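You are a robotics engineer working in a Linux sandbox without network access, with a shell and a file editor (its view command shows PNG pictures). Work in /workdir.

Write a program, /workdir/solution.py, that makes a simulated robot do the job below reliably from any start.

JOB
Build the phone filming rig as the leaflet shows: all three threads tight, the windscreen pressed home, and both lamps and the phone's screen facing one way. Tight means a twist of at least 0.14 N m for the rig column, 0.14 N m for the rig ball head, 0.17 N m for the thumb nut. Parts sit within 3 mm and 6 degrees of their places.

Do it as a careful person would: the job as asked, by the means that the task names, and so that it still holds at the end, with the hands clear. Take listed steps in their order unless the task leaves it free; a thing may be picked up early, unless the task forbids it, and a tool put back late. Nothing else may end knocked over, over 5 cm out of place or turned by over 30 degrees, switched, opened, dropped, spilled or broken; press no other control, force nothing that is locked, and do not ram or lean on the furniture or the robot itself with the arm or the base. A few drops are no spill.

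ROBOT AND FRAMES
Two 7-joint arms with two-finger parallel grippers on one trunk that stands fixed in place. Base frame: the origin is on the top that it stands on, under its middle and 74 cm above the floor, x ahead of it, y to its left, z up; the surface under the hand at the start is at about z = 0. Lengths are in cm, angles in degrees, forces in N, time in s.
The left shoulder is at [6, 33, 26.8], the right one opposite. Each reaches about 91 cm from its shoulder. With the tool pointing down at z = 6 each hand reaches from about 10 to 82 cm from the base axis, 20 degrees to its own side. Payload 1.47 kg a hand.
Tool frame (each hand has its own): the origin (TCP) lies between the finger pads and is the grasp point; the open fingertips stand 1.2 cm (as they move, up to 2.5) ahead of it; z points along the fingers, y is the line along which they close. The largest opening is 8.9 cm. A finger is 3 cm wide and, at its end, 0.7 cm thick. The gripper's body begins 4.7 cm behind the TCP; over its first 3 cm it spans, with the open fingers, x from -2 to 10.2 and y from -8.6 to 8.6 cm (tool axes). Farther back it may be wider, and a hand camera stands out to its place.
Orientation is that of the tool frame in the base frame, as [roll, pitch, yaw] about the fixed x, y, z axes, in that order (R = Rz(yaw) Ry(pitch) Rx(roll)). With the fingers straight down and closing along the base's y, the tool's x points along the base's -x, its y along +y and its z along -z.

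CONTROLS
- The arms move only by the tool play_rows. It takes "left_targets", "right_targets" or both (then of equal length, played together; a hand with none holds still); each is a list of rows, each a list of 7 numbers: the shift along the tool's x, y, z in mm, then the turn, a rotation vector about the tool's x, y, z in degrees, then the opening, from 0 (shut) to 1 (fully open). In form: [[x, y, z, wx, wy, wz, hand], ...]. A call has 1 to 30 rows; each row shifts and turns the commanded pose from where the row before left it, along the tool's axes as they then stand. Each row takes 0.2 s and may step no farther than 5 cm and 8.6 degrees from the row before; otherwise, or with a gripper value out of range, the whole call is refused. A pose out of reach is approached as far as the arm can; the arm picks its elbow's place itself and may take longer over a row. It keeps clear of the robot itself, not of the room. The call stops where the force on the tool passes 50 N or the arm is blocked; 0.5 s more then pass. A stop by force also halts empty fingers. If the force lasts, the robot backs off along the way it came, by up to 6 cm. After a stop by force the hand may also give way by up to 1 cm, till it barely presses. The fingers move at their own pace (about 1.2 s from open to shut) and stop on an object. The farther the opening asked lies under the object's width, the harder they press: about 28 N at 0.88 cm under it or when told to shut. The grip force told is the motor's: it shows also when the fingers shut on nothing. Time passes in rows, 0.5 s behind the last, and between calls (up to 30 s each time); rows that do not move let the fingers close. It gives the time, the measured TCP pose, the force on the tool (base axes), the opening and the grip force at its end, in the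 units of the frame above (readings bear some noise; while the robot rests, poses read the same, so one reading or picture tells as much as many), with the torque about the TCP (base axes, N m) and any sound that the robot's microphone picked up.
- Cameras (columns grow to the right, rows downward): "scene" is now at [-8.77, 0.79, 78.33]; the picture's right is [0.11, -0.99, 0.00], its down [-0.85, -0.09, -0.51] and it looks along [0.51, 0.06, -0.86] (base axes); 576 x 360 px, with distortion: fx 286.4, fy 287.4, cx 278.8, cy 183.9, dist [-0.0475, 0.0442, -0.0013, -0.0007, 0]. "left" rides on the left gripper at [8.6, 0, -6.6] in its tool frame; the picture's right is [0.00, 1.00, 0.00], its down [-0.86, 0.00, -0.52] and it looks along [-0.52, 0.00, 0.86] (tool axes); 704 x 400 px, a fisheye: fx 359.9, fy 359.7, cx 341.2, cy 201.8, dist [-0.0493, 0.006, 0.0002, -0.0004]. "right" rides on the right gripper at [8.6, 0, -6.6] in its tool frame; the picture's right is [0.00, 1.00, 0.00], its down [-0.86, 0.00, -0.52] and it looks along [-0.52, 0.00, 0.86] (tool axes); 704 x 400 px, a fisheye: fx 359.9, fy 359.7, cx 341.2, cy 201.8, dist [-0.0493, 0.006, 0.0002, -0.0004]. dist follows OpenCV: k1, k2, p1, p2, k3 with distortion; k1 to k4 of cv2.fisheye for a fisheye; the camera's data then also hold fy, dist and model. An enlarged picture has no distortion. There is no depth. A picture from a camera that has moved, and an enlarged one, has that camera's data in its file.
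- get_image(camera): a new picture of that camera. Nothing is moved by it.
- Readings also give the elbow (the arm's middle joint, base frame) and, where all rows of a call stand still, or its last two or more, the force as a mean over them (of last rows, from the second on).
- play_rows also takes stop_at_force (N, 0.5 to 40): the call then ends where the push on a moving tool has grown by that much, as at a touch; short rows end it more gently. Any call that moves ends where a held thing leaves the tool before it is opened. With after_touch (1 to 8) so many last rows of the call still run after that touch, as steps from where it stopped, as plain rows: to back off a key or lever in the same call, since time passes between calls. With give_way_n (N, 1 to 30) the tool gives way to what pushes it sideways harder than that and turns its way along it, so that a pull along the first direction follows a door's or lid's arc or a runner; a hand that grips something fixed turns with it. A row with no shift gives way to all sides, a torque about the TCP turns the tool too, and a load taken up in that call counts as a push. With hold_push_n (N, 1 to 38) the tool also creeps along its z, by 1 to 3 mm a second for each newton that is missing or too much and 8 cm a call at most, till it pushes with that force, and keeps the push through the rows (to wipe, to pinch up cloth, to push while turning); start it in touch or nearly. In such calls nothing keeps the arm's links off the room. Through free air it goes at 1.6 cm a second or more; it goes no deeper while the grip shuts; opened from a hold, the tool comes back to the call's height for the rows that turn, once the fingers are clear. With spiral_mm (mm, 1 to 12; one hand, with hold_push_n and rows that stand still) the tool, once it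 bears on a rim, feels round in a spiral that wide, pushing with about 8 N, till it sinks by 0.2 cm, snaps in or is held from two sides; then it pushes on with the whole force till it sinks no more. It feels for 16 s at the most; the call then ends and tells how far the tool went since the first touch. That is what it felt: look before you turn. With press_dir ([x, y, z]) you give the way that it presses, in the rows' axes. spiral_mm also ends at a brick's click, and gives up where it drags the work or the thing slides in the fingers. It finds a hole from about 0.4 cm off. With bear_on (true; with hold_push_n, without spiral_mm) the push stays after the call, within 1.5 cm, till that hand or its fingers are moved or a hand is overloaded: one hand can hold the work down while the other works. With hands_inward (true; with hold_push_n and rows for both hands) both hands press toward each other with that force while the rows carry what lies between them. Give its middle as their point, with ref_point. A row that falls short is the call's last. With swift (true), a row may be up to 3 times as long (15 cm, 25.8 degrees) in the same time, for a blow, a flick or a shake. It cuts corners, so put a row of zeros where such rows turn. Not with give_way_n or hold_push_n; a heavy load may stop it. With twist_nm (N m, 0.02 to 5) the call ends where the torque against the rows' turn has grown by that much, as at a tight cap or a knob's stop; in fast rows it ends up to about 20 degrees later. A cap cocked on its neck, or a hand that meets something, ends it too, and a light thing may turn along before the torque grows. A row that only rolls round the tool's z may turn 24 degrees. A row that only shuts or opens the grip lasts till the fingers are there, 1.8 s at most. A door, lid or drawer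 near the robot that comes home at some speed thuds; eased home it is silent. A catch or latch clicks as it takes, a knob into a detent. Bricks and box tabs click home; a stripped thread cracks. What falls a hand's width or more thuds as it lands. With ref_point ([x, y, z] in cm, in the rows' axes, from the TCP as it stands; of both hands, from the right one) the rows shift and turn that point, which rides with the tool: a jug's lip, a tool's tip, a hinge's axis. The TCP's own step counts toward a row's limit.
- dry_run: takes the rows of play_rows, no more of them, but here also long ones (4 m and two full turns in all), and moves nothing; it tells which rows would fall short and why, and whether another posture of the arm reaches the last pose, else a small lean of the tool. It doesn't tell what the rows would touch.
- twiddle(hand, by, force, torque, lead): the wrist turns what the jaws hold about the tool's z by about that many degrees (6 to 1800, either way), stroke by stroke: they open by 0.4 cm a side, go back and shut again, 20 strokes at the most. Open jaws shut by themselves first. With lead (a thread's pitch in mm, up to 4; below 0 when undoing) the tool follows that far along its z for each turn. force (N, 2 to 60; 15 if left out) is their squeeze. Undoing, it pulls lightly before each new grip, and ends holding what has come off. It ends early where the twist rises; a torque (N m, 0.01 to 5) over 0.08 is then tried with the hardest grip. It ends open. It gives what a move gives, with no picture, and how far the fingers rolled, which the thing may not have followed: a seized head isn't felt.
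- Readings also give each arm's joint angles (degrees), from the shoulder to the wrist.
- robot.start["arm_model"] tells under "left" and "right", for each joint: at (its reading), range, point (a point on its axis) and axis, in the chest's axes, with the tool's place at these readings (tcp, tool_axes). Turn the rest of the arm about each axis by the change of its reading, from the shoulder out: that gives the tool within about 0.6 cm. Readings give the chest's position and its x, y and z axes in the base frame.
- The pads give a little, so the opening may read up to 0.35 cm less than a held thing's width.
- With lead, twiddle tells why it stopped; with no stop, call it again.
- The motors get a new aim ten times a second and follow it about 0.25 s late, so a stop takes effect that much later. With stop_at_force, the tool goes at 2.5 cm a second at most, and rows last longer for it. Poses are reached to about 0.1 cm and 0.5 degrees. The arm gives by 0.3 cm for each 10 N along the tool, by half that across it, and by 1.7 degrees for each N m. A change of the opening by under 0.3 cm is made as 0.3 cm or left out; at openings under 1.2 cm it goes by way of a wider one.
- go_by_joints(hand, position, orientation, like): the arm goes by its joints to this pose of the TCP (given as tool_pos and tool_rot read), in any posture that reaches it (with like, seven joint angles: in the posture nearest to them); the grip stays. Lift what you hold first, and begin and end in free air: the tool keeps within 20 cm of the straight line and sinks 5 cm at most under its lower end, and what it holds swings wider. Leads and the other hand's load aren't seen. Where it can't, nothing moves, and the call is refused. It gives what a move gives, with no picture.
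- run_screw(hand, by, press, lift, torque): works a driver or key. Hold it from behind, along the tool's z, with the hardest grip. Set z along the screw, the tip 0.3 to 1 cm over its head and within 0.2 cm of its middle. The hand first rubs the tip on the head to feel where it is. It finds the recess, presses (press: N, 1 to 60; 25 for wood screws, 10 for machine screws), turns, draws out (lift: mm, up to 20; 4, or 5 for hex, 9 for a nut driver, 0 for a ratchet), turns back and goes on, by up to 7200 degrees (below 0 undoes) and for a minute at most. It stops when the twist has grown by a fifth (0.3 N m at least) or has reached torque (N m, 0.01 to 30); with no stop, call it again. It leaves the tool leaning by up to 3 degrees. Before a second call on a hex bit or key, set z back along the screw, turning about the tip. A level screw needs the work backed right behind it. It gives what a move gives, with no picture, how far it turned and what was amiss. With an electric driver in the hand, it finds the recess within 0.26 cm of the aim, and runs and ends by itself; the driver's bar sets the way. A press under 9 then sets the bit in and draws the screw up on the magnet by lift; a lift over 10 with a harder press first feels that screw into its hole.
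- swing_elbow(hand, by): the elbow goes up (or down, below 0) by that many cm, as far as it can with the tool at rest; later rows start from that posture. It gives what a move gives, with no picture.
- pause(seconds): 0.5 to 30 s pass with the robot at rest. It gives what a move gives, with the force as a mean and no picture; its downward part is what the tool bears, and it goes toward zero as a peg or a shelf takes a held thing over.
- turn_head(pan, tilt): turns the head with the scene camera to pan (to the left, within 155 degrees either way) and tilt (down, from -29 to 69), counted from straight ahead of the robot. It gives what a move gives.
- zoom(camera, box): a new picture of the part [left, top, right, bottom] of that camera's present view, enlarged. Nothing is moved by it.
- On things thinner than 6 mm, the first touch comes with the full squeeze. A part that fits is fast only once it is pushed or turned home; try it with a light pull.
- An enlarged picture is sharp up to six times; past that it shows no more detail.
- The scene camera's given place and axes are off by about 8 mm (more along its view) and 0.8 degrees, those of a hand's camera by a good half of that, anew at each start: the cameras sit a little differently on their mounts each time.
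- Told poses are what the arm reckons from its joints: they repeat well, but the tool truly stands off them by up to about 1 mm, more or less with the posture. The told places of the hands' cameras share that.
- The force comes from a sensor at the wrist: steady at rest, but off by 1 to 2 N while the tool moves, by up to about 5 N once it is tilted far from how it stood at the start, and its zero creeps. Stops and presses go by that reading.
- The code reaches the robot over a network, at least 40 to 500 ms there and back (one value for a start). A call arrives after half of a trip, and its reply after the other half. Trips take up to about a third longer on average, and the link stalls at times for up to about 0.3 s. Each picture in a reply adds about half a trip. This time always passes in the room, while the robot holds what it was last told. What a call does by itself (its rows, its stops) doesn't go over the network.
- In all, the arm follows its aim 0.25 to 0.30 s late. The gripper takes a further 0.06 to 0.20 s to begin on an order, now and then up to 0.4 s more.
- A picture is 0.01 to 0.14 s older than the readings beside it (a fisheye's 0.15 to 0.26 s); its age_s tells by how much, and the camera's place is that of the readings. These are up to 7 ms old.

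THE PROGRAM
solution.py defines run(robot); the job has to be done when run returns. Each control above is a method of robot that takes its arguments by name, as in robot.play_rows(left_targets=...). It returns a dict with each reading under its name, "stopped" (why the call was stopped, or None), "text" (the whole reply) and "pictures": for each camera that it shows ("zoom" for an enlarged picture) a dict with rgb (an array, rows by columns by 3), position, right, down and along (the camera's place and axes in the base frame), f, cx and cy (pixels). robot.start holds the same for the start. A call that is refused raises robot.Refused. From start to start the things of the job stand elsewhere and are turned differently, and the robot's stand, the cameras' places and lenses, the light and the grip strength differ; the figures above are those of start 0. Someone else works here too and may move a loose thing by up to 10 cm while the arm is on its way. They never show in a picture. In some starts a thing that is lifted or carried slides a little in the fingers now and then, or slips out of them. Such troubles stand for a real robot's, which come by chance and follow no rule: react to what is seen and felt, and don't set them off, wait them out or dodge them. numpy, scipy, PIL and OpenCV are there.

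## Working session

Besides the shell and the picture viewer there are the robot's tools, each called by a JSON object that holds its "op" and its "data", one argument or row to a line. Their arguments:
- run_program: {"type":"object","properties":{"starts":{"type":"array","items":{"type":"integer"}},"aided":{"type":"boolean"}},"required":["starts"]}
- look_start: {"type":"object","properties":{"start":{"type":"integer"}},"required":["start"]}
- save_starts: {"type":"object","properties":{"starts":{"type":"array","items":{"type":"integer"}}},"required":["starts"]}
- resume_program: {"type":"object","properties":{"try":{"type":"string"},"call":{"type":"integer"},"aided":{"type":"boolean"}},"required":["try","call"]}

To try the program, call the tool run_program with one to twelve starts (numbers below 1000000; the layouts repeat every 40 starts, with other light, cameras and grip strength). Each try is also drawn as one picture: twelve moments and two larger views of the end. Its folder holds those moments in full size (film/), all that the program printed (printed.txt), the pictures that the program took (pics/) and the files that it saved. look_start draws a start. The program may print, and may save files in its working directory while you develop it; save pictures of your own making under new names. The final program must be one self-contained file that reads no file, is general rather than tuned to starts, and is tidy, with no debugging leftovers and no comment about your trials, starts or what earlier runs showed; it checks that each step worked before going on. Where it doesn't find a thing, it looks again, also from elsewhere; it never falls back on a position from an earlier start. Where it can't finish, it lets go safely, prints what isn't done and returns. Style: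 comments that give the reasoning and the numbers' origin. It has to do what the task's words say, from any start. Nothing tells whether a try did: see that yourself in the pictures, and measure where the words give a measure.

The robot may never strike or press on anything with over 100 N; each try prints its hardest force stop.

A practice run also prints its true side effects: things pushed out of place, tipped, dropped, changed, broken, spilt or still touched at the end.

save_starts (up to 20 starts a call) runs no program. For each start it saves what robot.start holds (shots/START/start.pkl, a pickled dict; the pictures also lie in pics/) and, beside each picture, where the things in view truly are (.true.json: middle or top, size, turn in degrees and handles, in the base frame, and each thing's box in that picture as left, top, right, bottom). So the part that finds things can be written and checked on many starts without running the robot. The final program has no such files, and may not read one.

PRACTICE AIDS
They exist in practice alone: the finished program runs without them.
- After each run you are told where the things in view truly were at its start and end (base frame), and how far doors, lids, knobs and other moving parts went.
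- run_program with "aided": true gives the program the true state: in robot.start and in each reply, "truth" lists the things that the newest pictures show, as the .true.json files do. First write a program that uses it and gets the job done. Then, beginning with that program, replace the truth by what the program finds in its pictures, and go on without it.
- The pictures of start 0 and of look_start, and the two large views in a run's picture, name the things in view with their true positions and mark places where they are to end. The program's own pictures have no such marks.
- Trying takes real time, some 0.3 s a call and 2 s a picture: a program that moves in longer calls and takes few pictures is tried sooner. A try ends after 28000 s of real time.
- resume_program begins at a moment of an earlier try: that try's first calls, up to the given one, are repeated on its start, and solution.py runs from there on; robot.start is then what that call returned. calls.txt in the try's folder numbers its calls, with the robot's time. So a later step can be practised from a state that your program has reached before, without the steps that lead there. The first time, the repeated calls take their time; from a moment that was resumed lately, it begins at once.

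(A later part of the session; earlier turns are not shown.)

```bash
cd /workdir && ls -la . src dev && cat dev/build.sh && wc -l src/*.py && cat src/00_head.py src/10_shape.py
```

```text
.:
total 104
drwxr-xr-x  8 agent agent  4096 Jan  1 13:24 .
drwxr-xr-x 22 root  root   4096 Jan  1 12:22 ..
drwxr-xr-x  2 agent agent  4096 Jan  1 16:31 dev
drwxr-xr-x  2 agent agent  4096 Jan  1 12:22 pics
drwxr-xr-x 29 agent agent  4096 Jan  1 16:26 runs
drwxr-xr-x 42 agent agent  4096 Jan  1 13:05 shots
-rw-r--r--  1 agent agent 61516 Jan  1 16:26 solution.py
drwxr-xr-x  2 agent agent  4096 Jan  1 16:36 src
drwxr-xr-x  3 agent agent  4096 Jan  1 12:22 start0

dev:
total 16224
drwxr-xr-x 2 agent agent    4096 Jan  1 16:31 .
drwxr-xr-x 8 agent agent    4096 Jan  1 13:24 ..
-rw-r--r-- 1 agent agent   56495 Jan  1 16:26 S.py
-rw-r--r-- 1 agent agent   91100 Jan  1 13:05 allT.pkl
-rw-r--r-- 1 agent agent    5037 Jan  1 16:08 blob.py
-rwxr-xr-x 1 agent agent     123 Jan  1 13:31 build.sh
-rwxr-xr-x 1 agent agent     242 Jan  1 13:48 ck.sh
-rw-r--r-- 1 agent agent    4091 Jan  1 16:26 devlib.py
-rw-r--r-- 1 agent agent     897 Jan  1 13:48 e1.py
-rw-r--r-- 1 agent agent    1219 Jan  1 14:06 e2.py
-rw-r--r-- 1 agent agent     660 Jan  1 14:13 e3.py
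-rw-r--r-- 1 agent agent    2696 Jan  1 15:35 e4.py
-rw-r--r-- 1 agent agent     538 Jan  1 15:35 e5.py
-rw-r--r-- 1 agent agent    1036 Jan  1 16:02 e6.py
-rw-r--r-- 1 agent agent    1479 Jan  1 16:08 e7.py
-rw-r--r-- 1 agent agent     930 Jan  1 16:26 e8.py
-rw-r--r-- 1 agent agent    2431 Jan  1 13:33 exp_data.py
-rw-r--r-- 1 agent agent    2020 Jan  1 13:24 exp_present.py
-rw-r--r-- 1 agent agent     869 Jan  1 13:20 grid.py
-rw-r--r-- 1 agent agent     965 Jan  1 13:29 grid2.py
-rw-r--r-- 1 agent agent    2617 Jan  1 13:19 kin0.py
-rw-r--r-- 1 agent agent    1103 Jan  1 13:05 layouts.py
-rw-r--r-- 1 agent agent     890 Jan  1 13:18 leafchk.py
-rw-r--r-- 1 agent agent    3328 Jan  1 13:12 lib0.py
-rw-r--r-- 1 agent agent 3484284 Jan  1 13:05 m0.png
-rw-r--r-- 1 agent agent 3714625 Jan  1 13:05 m1.png
-rw-r--r-- 1 agent agent 3322941 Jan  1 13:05 m2.png
-rw-r--r-- 1 agent agent 1117361 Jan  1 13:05 m3.png
-rw-r--r-- 1 agent agent     810 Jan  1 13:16 mont.py
-rw-r--r-- 1 agent agent     475 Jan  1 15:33 offl.py
-rw-r--r-- 1 agent agent    1358 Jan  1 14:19 pv.py
-rw-r--r-- 1 agent agent    4303 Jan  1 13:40 shapefit.py
-rw-r--r-- 1 agent agent       0 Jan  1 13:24 short.py
-rw-r--r-- 1 agent agent     626 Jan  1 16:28 sv.py
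-rw-r--r-- 1 agent agent    1043 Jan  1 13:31 t1.py
-rw-r--r-- 1 agent agent    1374 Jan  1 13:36 t2.py
-rw-r--r-- 1 agent agent     896 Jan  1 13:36 t3.py
-rw-r--r-- 1 agent agent    2999 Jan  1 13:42 t4.py
-rw-r--r-- 1 agent agent     934 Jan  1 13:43 t5.py
-rw-r--r-- 1 agent agent     965 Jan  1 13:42 t6.py
-rw-r--r-- 1 agent agent    1143 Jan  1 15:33 t7.py
-rw-r--r-- 1 agent agent    1458 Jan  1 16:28 t8.py
-rw-r--r-- 1 agent agent    1835 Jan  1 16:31 t9.py
-rw-r--r-- 1 agent agent  817923 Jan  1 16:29 v.png
-rw-r--r-- 1 agent agent 1245398 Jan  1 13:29 v1.png
-rw-r--r-- 1 agent agent 2588374 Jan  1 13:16 v2.png
-rw-r--r-- 1 agent agent    1018 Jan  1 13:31 vis.py

src:
total 104
drwxr-xr-x 2 agent agent  4096 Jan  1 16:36 .
drwxr-xr-x 8 agent agent  4096 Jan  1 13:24 ..
-rw-r--r-- 1 agent agent  2453 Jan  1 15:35 00_head.py
-rw-r--r-- 1 agent agent  5255 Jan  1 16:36 10_shape.py
-rw-r--r-- 1 agent agent  3951 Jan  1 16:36 15_parts.py
-rw-r--r-- 1 agent agent 11564 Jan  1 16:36 20_fit.py
-rw-r--r-- 1 agent agent 21073 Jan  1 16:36 30_arm.py
-rw-r--r-- 1 agent agent 10721 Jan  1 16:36 35_find.py
-rw-r--r-- 1 agent agent  1870 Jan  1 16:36 40_calib.py
-rw-r--r-- 1 agent agent  6248 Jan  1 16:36 45_grips.py
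-rw-r--r-- 1 agent agent  7839 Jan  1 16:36 48_survey.py
-rw-r--r-- 1 agent agent  4825 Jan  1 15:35 60_handle.py
-rw-r--r-- 1 agent agent  1519 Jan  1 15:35 65_mount.py
#!/bin/bash
# usage: build.sh [extra files appended]
cd /workdir; cat src/*.py "$@" > solution.py; cat src/*.py > dev/S.py
   90 src/00_head.py
  100 src/10_shape.py
   61 src/15_parts.py
  236 src/20_fit.py
  414 src/30_arm.py
  187 src/35_find.py
   34 src/40_calib.py
  122 src/45_grips.py
  155 src/48_survey.py
  115 src/60_handle.py
   40 src/65_mount.py
 1554 total
"""Builds the phone filming rig of the leaflet.

Every part has a small solid model.  The hand cameras are calibrated on the rig's base, the parts are
found by matching the models' outlines, and each part is measured again just before it is gripped,
in the fingers above its place, and once it has been let go.  Lengths are in cm, angles in degrees.
"""
import functools
import itertools
import math

import cv2
import numpy as np
from scipy.optimize import least_squares
from scipy.spatial import ConvexHull
from scipy.spatial.transform import Rotation

UP = np.array([0.0, 0.0, 1.0])


# ---------------------------------------------------------------- poses, as 4 x 4 matrices

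def pose(p=(0, 0, 0), R=None):
    T = np.eye(4)
    T[:3, 3] = p
    if R is not None:
        T[:3, :3] = R
    return T


def shift(x=0.0, y=0.0, z=0.0):
    return pose((x, y, z))


def turn(axis, degrees):
    """A turn about 'x', 'y', 'z' or a vector."""
    a = np.eye(3)["xyz".index(axis)] if isinstance(axis, str) else unit(axis)
    return pose(R=Rotation.from_rotvec(a * degrees, degrees=True).as_matrix())


def inv(T):
    return pose(-T[:3, :3].T @ T[:3, 3], T[:3, :3].T)


def apply(T, points):
    return np.asarray(points, float) @ T[:3, :3].T + T[:3, 3]


def unit(v):
    v = np.asarray(v, float)
    return v / np.maximum(np.linalg.norm(v, axis=-1, keepdims=True), 1e-12)


def twist_pose(v):
    """The pose for a shift and a rotation vector (radians)."""
    return pose(v[:3], Rotation.from_rotvec(v[3:]).as_matrix())


def pose_twist(T):
    return np.concatenate([T[:3, 3], Rotation.from_matrix(T[:3, :3]).as_rotvec()])


def apart(A, B):
    """Distance and angle between two poses."""
    v = pose_twist(inv(A) @ B)
    return np.linalg.norm(v[:3]), math.degrees(np.linalg.norm(v[3:]))


def lean(T):
    """Angle between a pose's z axis and the vertical."""
    return math.degrees(math.acos(np.clip(T[2, 2], -1, 1)))


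def heading(v):
    return math.degrees(math.atan2(v[1], v[0]))


def wrap(degrees, period=360.0):
    return (degrees + period / 2) % period - period / 2


def upright(T):
    """The pose turned the shortest way, about its origin, till its z axis is vertical."""
    axis = np.cross(T[:3, 2], UP)
    if np.linalg.norm(axis) < 1e-9:
        axis = T[:3, 0]
    return pose(T[:3, 3], turn(axis, lean(T))[:3, :3] @ T[:3, :3])


# Fingers down and closing along y, with the hand's camera on the +x side.
DOWN = turn("x", 180)


# ---------------------------------------------------------------- solid models

def box(x, y, z, bevel=0.0):
    """Corners of a box.  Each extent is (low, high) or a half width; edges may be bevelled."""
    lo, hi = np.array([e if np.ndim(e) else (-e, e) for e in (x, y, z)], float).T
    signs = np.array(list(itertools.product((-1, 1), repeat=3)))
    inner = (lo + hi) / 2 + signs * ((hi - lo) / 2 - bevel)
    if not bevel:
        return inner
    ways = unit([w for w in itertools.product((0, 1), repeat=3) if 0 < sum(w) < 3])
    return np.concatenate([inner + signs * w * bevel for w in ways])


def lathe(*profile, sides=32):
    """Corners of a body of revolution about z, from (z, radius) pairs."""
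    a = np.arange(sides) * 2 * np.pi / sides
    grow = 2 / (1 + np.cos(np.pi / sides))  # the polygon then has the circle's mean radius
    return np.concatenate([np.c_[r * grow * np.cos(a), r * grow * np.sin(a), np.full(sides, z)]
                           for z, r in profile])


class Shape:
    """A union of convex pieces, each given as (colour, corners) and right to within `accuracy`.

    An `unseen` piece is only an obstacle.
    """

    def __init__(self, *pieces, unseen=None, accuracy=0.03):
        self.accuracy = accuracy
        self.colours = [colour for colour, _ in pieces]
        self.corners = [np.asarray(c, float) for _, c in pieces]
        self.all_corners = np.concatenate(self.corners)
        self.planes, self.balls, self.triangles, volumes = [], [], [], []
        ends, faces, owner = [], [], []
        for k, c in enumerate(self.corners):
            hull = ConvexHull(c)
            self.planes.append(np.unique(hull.equations.round(5), axis=0))
            middle = (c.min(0) + c.max(0)) / 2
            self.balls.append((middle, np.linalg.norm(c - middle, axis=1).max()))
            self.triangles.append(c[hull.simplices])
            volumes.append(hull.volume)
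            for v in range(3):
                other = hull.neighbors[:, v]
                bent = (hull.equations[:, :3] * hull.equations[other, :3]).sum(1) < 0.99999
                keep = bent & (np.arange(len(other)) < other)
                ends.append(c[np.delete(hull.simplices, v, 1)[keep]])
                faces.append(np.stack([hull.equations[keep], hull.equations[other[keep]]], 1))
                owner.append(np.full(keep.sum(), k))
        self.ends, self.faces, self.owner = map(np.concatenate, (ends, faces, owner))
        if unseen is not None:
            self.triangles.append(unseen[ConvexHull(unseen).simplices])
        self.sharp = (self.faces[:, 0, :3] * self.faces[:, 1, :3]).sum(1) < 0.5
        self.middle = (self.all_corners.min(0) + self.all_corners.max(0)) / 2
        self.centroid = np.average([middle for middle, _ in self.balls], 0, volumes)
        self.radius = np.linalg.norm(self.all_corners - self.middle, axis=1).max()
        self._cloud = None

    def cloud(self):
        """Points on the surface, close enough together that no finger fits between them."""
        if self._cloud is None:
            gap = 0.5 if self.radius < 20 else 1.5
            points = []
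            for a, b, c in np.concatenate(self.triangles):
                n = int(max(np.linalg.norm(b - a), np.linalg.norm(c - a)) / gap) + 1
                i, j = np.nonzero(np.add.outer(np.arange(n + 1), np.arange(n + 1)) <= n)
                points.append(a + np.outer(i / n, b - a) + np.outer(j / n, c - a))
            points = np.concatenate([self.all_corners] + points)
            self._cloud = points[np.unique((points / gap).round(), axis=0, return_index=True)[1]]
        return self._cloud

    def contour(self, eye, gap, creases):
        """Points, directions and pieces of the edges that an eye would see on each piece alone."""
        front = self.faces[..., :3] @ eye + self.faces[..., 3] > 0
        rim = front[:, 0] != front[:, 1]
        use = rim | (front.all(1) & self.sharp & creases)
        a, b = self.ends[use, 0], self.ends[use, 1]
        seen = np.linalg.norm(np.cross(b - a, unit(a - eye)), axis=1)
        total = np.concatenate([[0], np.cumsum(seen)])
        at = np.arange(gap / 2, total[-1], gap)
        k = np.searchsorted(total, at) - 1
        points = a[k] + (b - a)[k] * ((at - total[k]) / seen[k])[:, None]
        return points, unit(b - a)[k], self.owner[use][k], rim[use][k]

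    def cast(self, eye, rays):
        """How far each ray runs to the shape (inf for a miss), and which piece it meets."""
        depth, piece = np.full(len(rays), np.inf), np.full(len(rays), -1)
        for k, (planes, (middle, radius)) in enumerate(zip(self.planes, self.balls)):
            to = middle - eye
            near = np.nonzero(to @ to - np.maximum(rays @ to, 0) ** 2 < radius ** 2)[0]
            if not len(near):
                continue
            slope = rays[near] @ planes[:, :3].T
            t = -(planes[:, :3] @ eye + planes[:, 3]) / np.where(abs(slope) < 1e-12, 1e-12, slope)
            enter = np.where(slope < 0, t, -np.inf).max(1)
            leave = np.where(slope < 0, np.inf, t).min(1)
            hit = (enter < leave) & (enter > 0) & (enter < depth[near] - 1e-4)
            depth[near[hit]], piece[near[hit]] = enter[hit], k
        return depth, piece
```

```bash
cd /workdir && cat src/15_parts.py src/20_fit.py
```

```text
# ---------------------------------------------------------------- the parts
#
# All sizes were measured on close pictures of the parts.  A part's z axis points up on the finished
# rig and starts at its underside; the lamps, the cradle and the phone face -y.

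def both_sides(corners):
    return ("black", corners), ("black", corners * [-1, 1, 1])


def stud(low, high, radius):
    return "steel", lathe((low, radius), (high - 0.1, radius), (high, radius - 0.1), sides=16)


FOOT = ("black", box(1.3, 1.3, (0, 1.7), 0.05))  # its square socket takes a peg
PEGS = (-14.5, -6.4, 6.4, 14.5)
BALL_HEAD = (("black", lathe((0, 1.66), (0.08, 1.75), (3.1, 1.75), (3.63, 1.33))),
             ("steel", lathe((3.5, 1.18), (3.9, 1.18), (4.3, 1.04), (4.62, 0.77), (4.83, 0.42), sides=24)),
             ("steel", lathe((4.83, 0.42), (5.35, 0.42), sides=16)),
             ("black", lathe((5.35, 1.9), (5.45, 1.98), (6.05, 1.98), (6.15, 1.9))), stud(6.15, 7.9, 0.28))
SHAPES = {
    "base": Shape(("black", lathe((0, 6.9), (0.1, 7.0), (1.27, 7.0), (1.6, 6.65), sides=96)),
                  ("black", lathe((1.6, 1.5), (2.0, 1.5))), stud(2.0, 2.7, 0.39)),
    "column": Shape(("black", lathe((0, 1.2), (0.05, 1.24), (0.9, 1.24))),
                    ("steel", lathe((0.9, 1.2), (6.0, 1.2))), stud(6.0, 6.7, 0.39)),
    # The ball head's side knob may point anywhere, so it is kept clear of but not matched.
    "ball head": Shape(*BALL_HEAD, unseen=lathe((1.4, 2.95), (2.8, 2.95))),
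    "bar": Shape(("steel", box(16.2, 1.4, (0, 1.2), 0.05)),
                 *[("brass", np.concatenate([box(0.5, 0.5, (1.2, 2.22)), box(0.35, 0.35, (1.2, 2.4))]) + [x, 0, 0])
                   for x in PEGS]),
    # The nut's eight lobes stand about 0.6 mm in and out of this mean radius.
    "nut": Shape(("brass", lathe((0, 0.68), (0.06, 0.75), (0.75, 0.75))),
                 ("blue", lathe((0.75, 0.7), (0.88, 1.17), (1.97, 1.17), (2.1, 0.85))), accuracy=0.06),
    "lamp": Shape(FOOT, ("black", box(2.9, (-1.0, 1.2), (1.7, 6.7), 0.12)),
                  *both_sides(box((2.6, 2.9), (-1.6, -1.0), (2.0, 6.7), 0.04)),
                  *both_sides(box((2.2, 2.6), (-1.6, -1.4), (2.0, 6.6))),
                  ("black", box(2.9, (-1.6, -1.0), (1.7, 2.0), 0.04)),
                  ("panel", box(2.4, (-1.02, -0.98), (2.3, 6.25)))),
    "cradle": Shape(FOOT, ("black", box(4.05, (-0.68, 0.9), (1.7, 2.2), 0.08)),
                    ("black", box(4.05, (0.48, 0.9), (2.2, 7.0), 0.1)),
                    *both_sides(box((3.66, 4.05), (-0.68, 0.48), (2.2, 6.2), 0.04)),
                    *both_sides(box((3.15, 3.66), (-0.68, -0.48), (2.2, 6.05)))),
    "microphone": Shape(FOOT, ("black", lathe((1.7, 0.95), (5.2, 0.95))),
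                        ("steel", lathe((5.2, 0.95), (7.3, 0.95), (7.6, 0.72)))),
    "windscreen": Shape(("red", lathe((0, 1.7), (3.15, 1.7), (3.83, 1.58), (4.39, 1.18), (4.7, 0.47)))),
    "phone": Shape(("teal", np.concatenate([
        apply(shift(x, 0, z) @ turn("x", 90), lathe((-0.43, 0.7), (-0.31, 0.8), (0.31, 0.8), (0.43, 0.7), sides=16))
        for x in (-2.8, 2.8) for z in (0.8, 14.0)])),
        ("screen", box(3.2, (-0.44, -0.42), (0.4, 14.4))), ("screen", box((0.85, 3.05), (0.42, 0.44), (11.8, 14.2)))),
    **{colour + " filter": Shape((colour, np.concatenate([box(2.55, 0.15, (0.12, 4.7)), box(2.43, 0.07, (0, 4.7))])),
                                 (colour, box(1.1, 0.15, (4.7, 6.4)))) for colour in ("white", "orange")},
}

# Where the wooden rack holds its things.
RACK = {"white filter": shift(0, -4.5, 1.6), "orange filter": shift(0, -0.5, 1.6), "phone": shift(0, 4.0, 0.6)}
EMPTY_RACK = Shape(("wood", box(4.8, 6.0, (0, 2.6))))
# The leaflet is a card that leans on a prop, and a partition stands behind it.
LEAFLET = Shape(("paper", np.array([[x, y, z] for x in (-21, 21) for y, z in ((-9.65, 0), (9.65, 0), (3.7, 26.5))])),
                accuracy=0.3)
PARTITION = Shape(("paper", box(80, (0, 0.2), (0, 36))))


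# ---------------------------------------------------------------- measuring a pose in a picture

class Body:
    """A shape at a pose."""

    def __init__(self, shape, T):
        self.shape, self.T = shape, T

    def middle(self):
        return apply(self.T, self.shape.middle)

    def cloud(self):
        return apply(self.T, self.shape.cloud())


def joined(bodies):
    """Several bodies as one, at the first one's pose."""
    T = bodies[0].T
    return Body(Shape(*[(colour, apply(inv(T) @ b.T, c)) for b in bodies
                        for colour, c in zip(b.shape.colours, b.shape.corners)]), T)


def move_along(bodies, change):
    for body in bodies:
        body.T = change @ body.T


class View:
    """An enlarged picture, which has no distortion.  `mount` corrects the camera's told pose."""

    def __init__(self, picture, mount, gripper=None):
        axes = np.column_stack([picture[k] for k in ("right", "down", "along")])
        self.told = pose(picture["position"], Rotation.from_matrix(axes).as_matrix())
        self.T = self.told @ mount
        self.f, self.centre = picture["f"], np.array([picture["cx"], picture["cy"]])
        self.rgb = picture["rgb"].astype(np.float32)
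        self.smooth = cv2.GaussianBlur(self.rgb, (0, 0), 0.8)
        self.size = np.array(self.rgb.shape[1::-1])
        self.gripper = gripper

    @property
    def eye(self):
        return self.T[:3, 3]

    def project(self, points):
        c = (points - self.eye) @ self.T[:3, :3]
        return c[..., :2] / np.maximum(c[..., 2:], 1e-3) * self.f + self.centre

    def rays(self, uv):
        c = (uv - self.centre) / self.f
        return unit(np.concatenate([c, np.ones(c.shape[:-1] + (1,))], -1)) @ self.T[:3, :3].T

    def at_height(self, uv, z):
        rays = self.rays(np.asarray(uv, float))
        return self.eye + rays * (z - self.eye[2]) / np.minimum(rays[..., 2:], -1e-3)

    def inside(self, uv, margin=0):
        return ((uv >= margin) & (uv < self.size - 1 - margin)).all(-1)

    def scale(self, point):
        """Pixels to the cm at a point."""
        return self.f / max((point - self.eye) @ self.T[:3, 2], 1.0)

    def cast(self, uv, bodies):
        """For each pixel: the distance to the nearest body, its index (-1 for none) and its piece."""
        rays = self.rays(uv)
        depth, which, piece = np.full(len(uv), np.inf), np.full(len(uv), -1), np.full(len(uv), -1)
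        for i, body in enumerate(bodies):
            to = body.middle() - self.eye
            if not (to @ to - np.maximum(rays @ to, 0) ** 2 < body.shape.radius ** 2).any():
                continue
            d, k = body.shape.cast(apply(inv(body.T), self.eye), rays @ body.T[:3, :3])
            nearer = d < depth - 1e-4
            depth[nearer], which[nearer], piece[nearer] = d[nearer], i, k[nearer]
        return depth, which, piece


class Edges:
    """A body's visible edges in a view, and how strongly the picture shows an edge across each."""

    STEP = 0.5  # pixels between two samples across an edge

    def __init__(self, view, body, others, reach):
        self.view, shape = view, body.shape
        scale = view.scale(body.middle())
        gap = max(5.0 / scale, 0.08)
        points, along, owner, rim = shape.contour(apply(inv(body.T), view.eye), gap, True)
        world = apply(body.T, points)
        uv = view.project(world)
        keep = view.inside(uv, 4)
        points, along, owner, rim, world, uv = (a[keep] for a in (points, along, owner, rim, world, uv))
        tangent = unit(view.project(apply(body.T, points + 0.01 * along)) - uv)
        normal = tangent[:, ::-1] * [1, -1]

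        # A ray on either side of an edge tells whether it is hidden, and what it stands out against.
        scene = [body] + list(others) + ([view.gripper] if view.gripper else [])
        depth, which, piece = (a.reshape(2, -1) for a in
                               view.cast(np.concatenate([uv - normal, uv + normal]), scene))
        own = (which == 0) & (piece == owner)
        outer, n = np.where(own[1] & ~own[0], 0, 1), np.arange(len(uv))
        normal = normal * (2 * outer - 1)[:, None]
        behind = depth[outer, n] - np.linalg.norm(world - view.eye, axis=1)
        colour = np.array([shape.colours[k] for k in owner], dtype=object)
        against = np.array([scene[i].shape.colours[k] if i >= 0 else "table"
                            for i, k in zip(which[outer, n], piece[outer, n])], dtype=object)
        alike = colour == against
        keep = (np.where(rim, own[0] != own[1], own.all(0)) & (behind > -0.15) & (against != "gripper")
                & ~(rim & alike & (behind < 0.3)) & (colour != "screen"))
        self.points, self.uv, self.normal = points[keep], uv[keep], normal[keep]
        self.colour, self.owner = colour[keep], owner[keep]
        # Edges between faces of one colour show only by their shading, if at all.
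        self.sure = ~alike[keep]
        self.weight = np.where(self.sure, 1.0, 0.3)

        half = int(max(reach * scale, 3) / self.STEP) + 4
        self.offsets = np.arange(-half, half + 1) * self.STEP
        self.tolerance = max(1.2, shape.accuracy * scale)  # pixels
        self.strength = np.zeros((len(self.uv), len(self.offsets)), np.float32)
        if len(self.uv):
            self._read(tangent[keep], against[keep])

    def _read(self, tangent, against):
        across = self.uv[:, None] + self.offsets[:, None] * self.normal[:, None]
        profile = sum(cv2.remap(self.view.smooth, (across + s * tangent[:, None]).astype(np.float32), None,
                                cv2.INTER_LINEAR, borderMode=cv2.BORDER_REPLICATE) for s in (-2, 0, 2)) / 3
        step = np.zeros_like(profile)
        step[:, 2:-2] = profile[:, 4:] - profile[:, :-4]
        self.slope = np.linalg.norm(step, axis=2)
        level = profile.mean(2)
        contrast = self.slope / (level + 25)  # relative, so that it holds in any light
        # Black plastic is darker than whatever else there is.
        dark = (self.colour == "black").astype(float) - (against == "black")
        contrast *= np.where(dark[:, None] * step.sum(2) < 0, 0.25, 1.0)
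        peak = np.zeros(contrast.shape, bool)
        peak[:, 1:-1] = (self.slope[:, 1:-1] >= self.slope[:, :-2]) & (self.slope[:, 1:-1] > self.slope[:, 2:])
        # Grain and soft shadows stay under a contrast of 0.05; from 0.25 on an edge is plain.
        self.strength = (peak * np.clip((contrast - 0.05) / 0.2, 0, 1) ** 0.5).astype(np.float32)

    def misfit(self, T):
        """How far the edges move across themselves when the body takes this pose."""
        return ((self.view.project(apply(T, self.points)) - self.uv) * self.normal).sum(1)

    def nearest(self, at, width):
        """Place and strength of the picture's edge that best explains each offset."""
        gain = self.strength * np.exp(-0.5 * ((self.offsets - at[:, None]) / width) ** 2)
        k = gain.argmax(1).clip(1, len(self.offsets) - 2)
        n = np.arange(len(k))
        if not len(k):
            return at, at
        a, b, c = (self.slope[n, k + d] for d in (-1, 0, 1))
        top = np.clip(0.5 * (a - c) / np.minimum(a - 2 * b + c, -1e-6), -1, 1)
        return self.offsets[k] + top * self.STEP, self.strength[n, k]


def jacobian(function, n):
    return np.stack([(function(1e-4 * e) - function(-1e-4 * e)) / 2e-4 for e in np.eye(n)], 1)


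class Fit:
    """The pose of a body that puts its edges on those in some views.

    It may leave its present pose by about `sigma`: three shifts (cm) and three turns (degrees) in
    the axes of `frame`.  `quality` is the share of the outline that the pictures then confirm, and
    `newest` that share for the last picture alone.
    """

    def __init__(self, views, body, others, frame, sigma):
        self.start, self.frame = body.T, frame
        self.sigma = np.concatenate([sigma[:3], np.radians(sigma[3:])])
        moved, x = Body(body.shape, body.T), np.zeros(6)
        size = np.linalg.norm(body.middle() - frame[:3, 3]) + body.shape.radius
        reach = min(2.2 * math.hypot(self.sigma[:3].max(), self.sigma[3:].max() * size), 2.0)
        for stage, r in enumerate((reach, max(reach / 4, 0.12), 0.08)):
            self.edges = [Edges(v, moved, others, r) for v in views]
            self.count = sum(e.sure.sum() for e in self.edges)
            if self.count < 12:
                self.T, self.quality, self.newest, self.spread = body.T, 0.0, 0.0, self.sigma
                return
            base = x
            J = np.concatenate([jacobian(lambda d: e.misfit(self._pose(base + d)), 6) for e in self.edges])
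            if stage < 2:
                x = base + self._search(J, base, 1.0 if stage == 0 else 0.3)
            x = self._polish(J, base, x)
            moved.T = self._pose(x)
        self.T, self.moved = moved.T, x * self.sigma

    def _pose(self, x):
        return self.frame @ twist_pose(x * self.sigma) @ inv(self.frame) @ self.start

    def _split(self, values):
        return zip(self.edges, np.split(values, np.cumsum([len(e.uv) for e in self.edges])[:-1], axis=-1))

    def _search(self, J, base, spread):
        """Cross-entropy search, first on blurred edges, so that a wrong edge nearby is no trap."""
        rng = np.random.default_rng(0)
        mean, cov = np.zeros(6), np.eye(6) * spread ** 2
        for _ in range(6):
            tries = rng.multivariate_normal(mean, cov, 500)
            tries[0], tries[1] = mean, 0
            score = -0.003 * ((base + tries) ** 2).sum(1) * self.count
            for e, at in self._split(tries @ J.T):
                if not len(e.uv):
                    continue
                width = max(0.3 * at.std(0).mean(), e.tolerance) / e.STEP
                blurred = e.strength.copy()
                for d in range(1, min(int(2 * width) + 1, blurred.shape[1])):
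                    fade = math.exp(-0.5 * (d / width) ** 2)
                    np.maximum(blurred[:, d:], fade * e.strength[:, :-d], out=blurred[:, d:])
                    np.maximum(blurred[:, :-d], fade * e.strength[:, d:], out=blurred[:, :-d])
                blurred[:, [0, -1]] = 0
                k = ((at - e.offsets[0]) / e.STEP).round().astype(int).clip(0, blurred.shape[1] - 1)
                score += blurred[np.arange(len(e.uv)), k] @ e.weight
            best = tries[np.argsort(-score)[:30]]
            mean, cov = best.mean(0), 1.3 * np.cov(best.T) + 1e-8 * np.eye(6)
        return best[0]

    def _polish(self, J, base, x):
        """Gauss-Newton steps toward the nearest edges."""
        for width in (3, 2, 1.5, 1, 1):
            miss, weight, good = [], [], []
            for e, at in self._split(J @ (x - base)):
                place, strength = e.nearest(at, width * e.tolerance)
                r = (place - at) / e.tolerance
                miss.append(place - at)
                # Neighbouring samples share their errors: each counts as if 1.5 tolerances off.
                weight.append(e.weight * strength / (1 + (r / width) ** 2) ** 2 / (1.5 * e.tolerance) ** 2)
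                good.append((np.minimum(2 * strength, 1) * (abs(r) < 1.5))[e.sure])
            miss, weight = np.concatenate(miss), np.concatenate(weight)
            H = J.T @ (J * weight[:, None]) + np.eye(6)
            x = x + np.linalg.solve(H, J.T @ (weight * miss) - x)
        self.quality = float(np.concatenate(good).mean())
        self.newest = float(good[-1].mean()) if len(good[-1]) >= 12 else self.quality
        self.spread = np.sqrt(np.diag(np.linalg.inv(H))) * self.sigma
        return x
```

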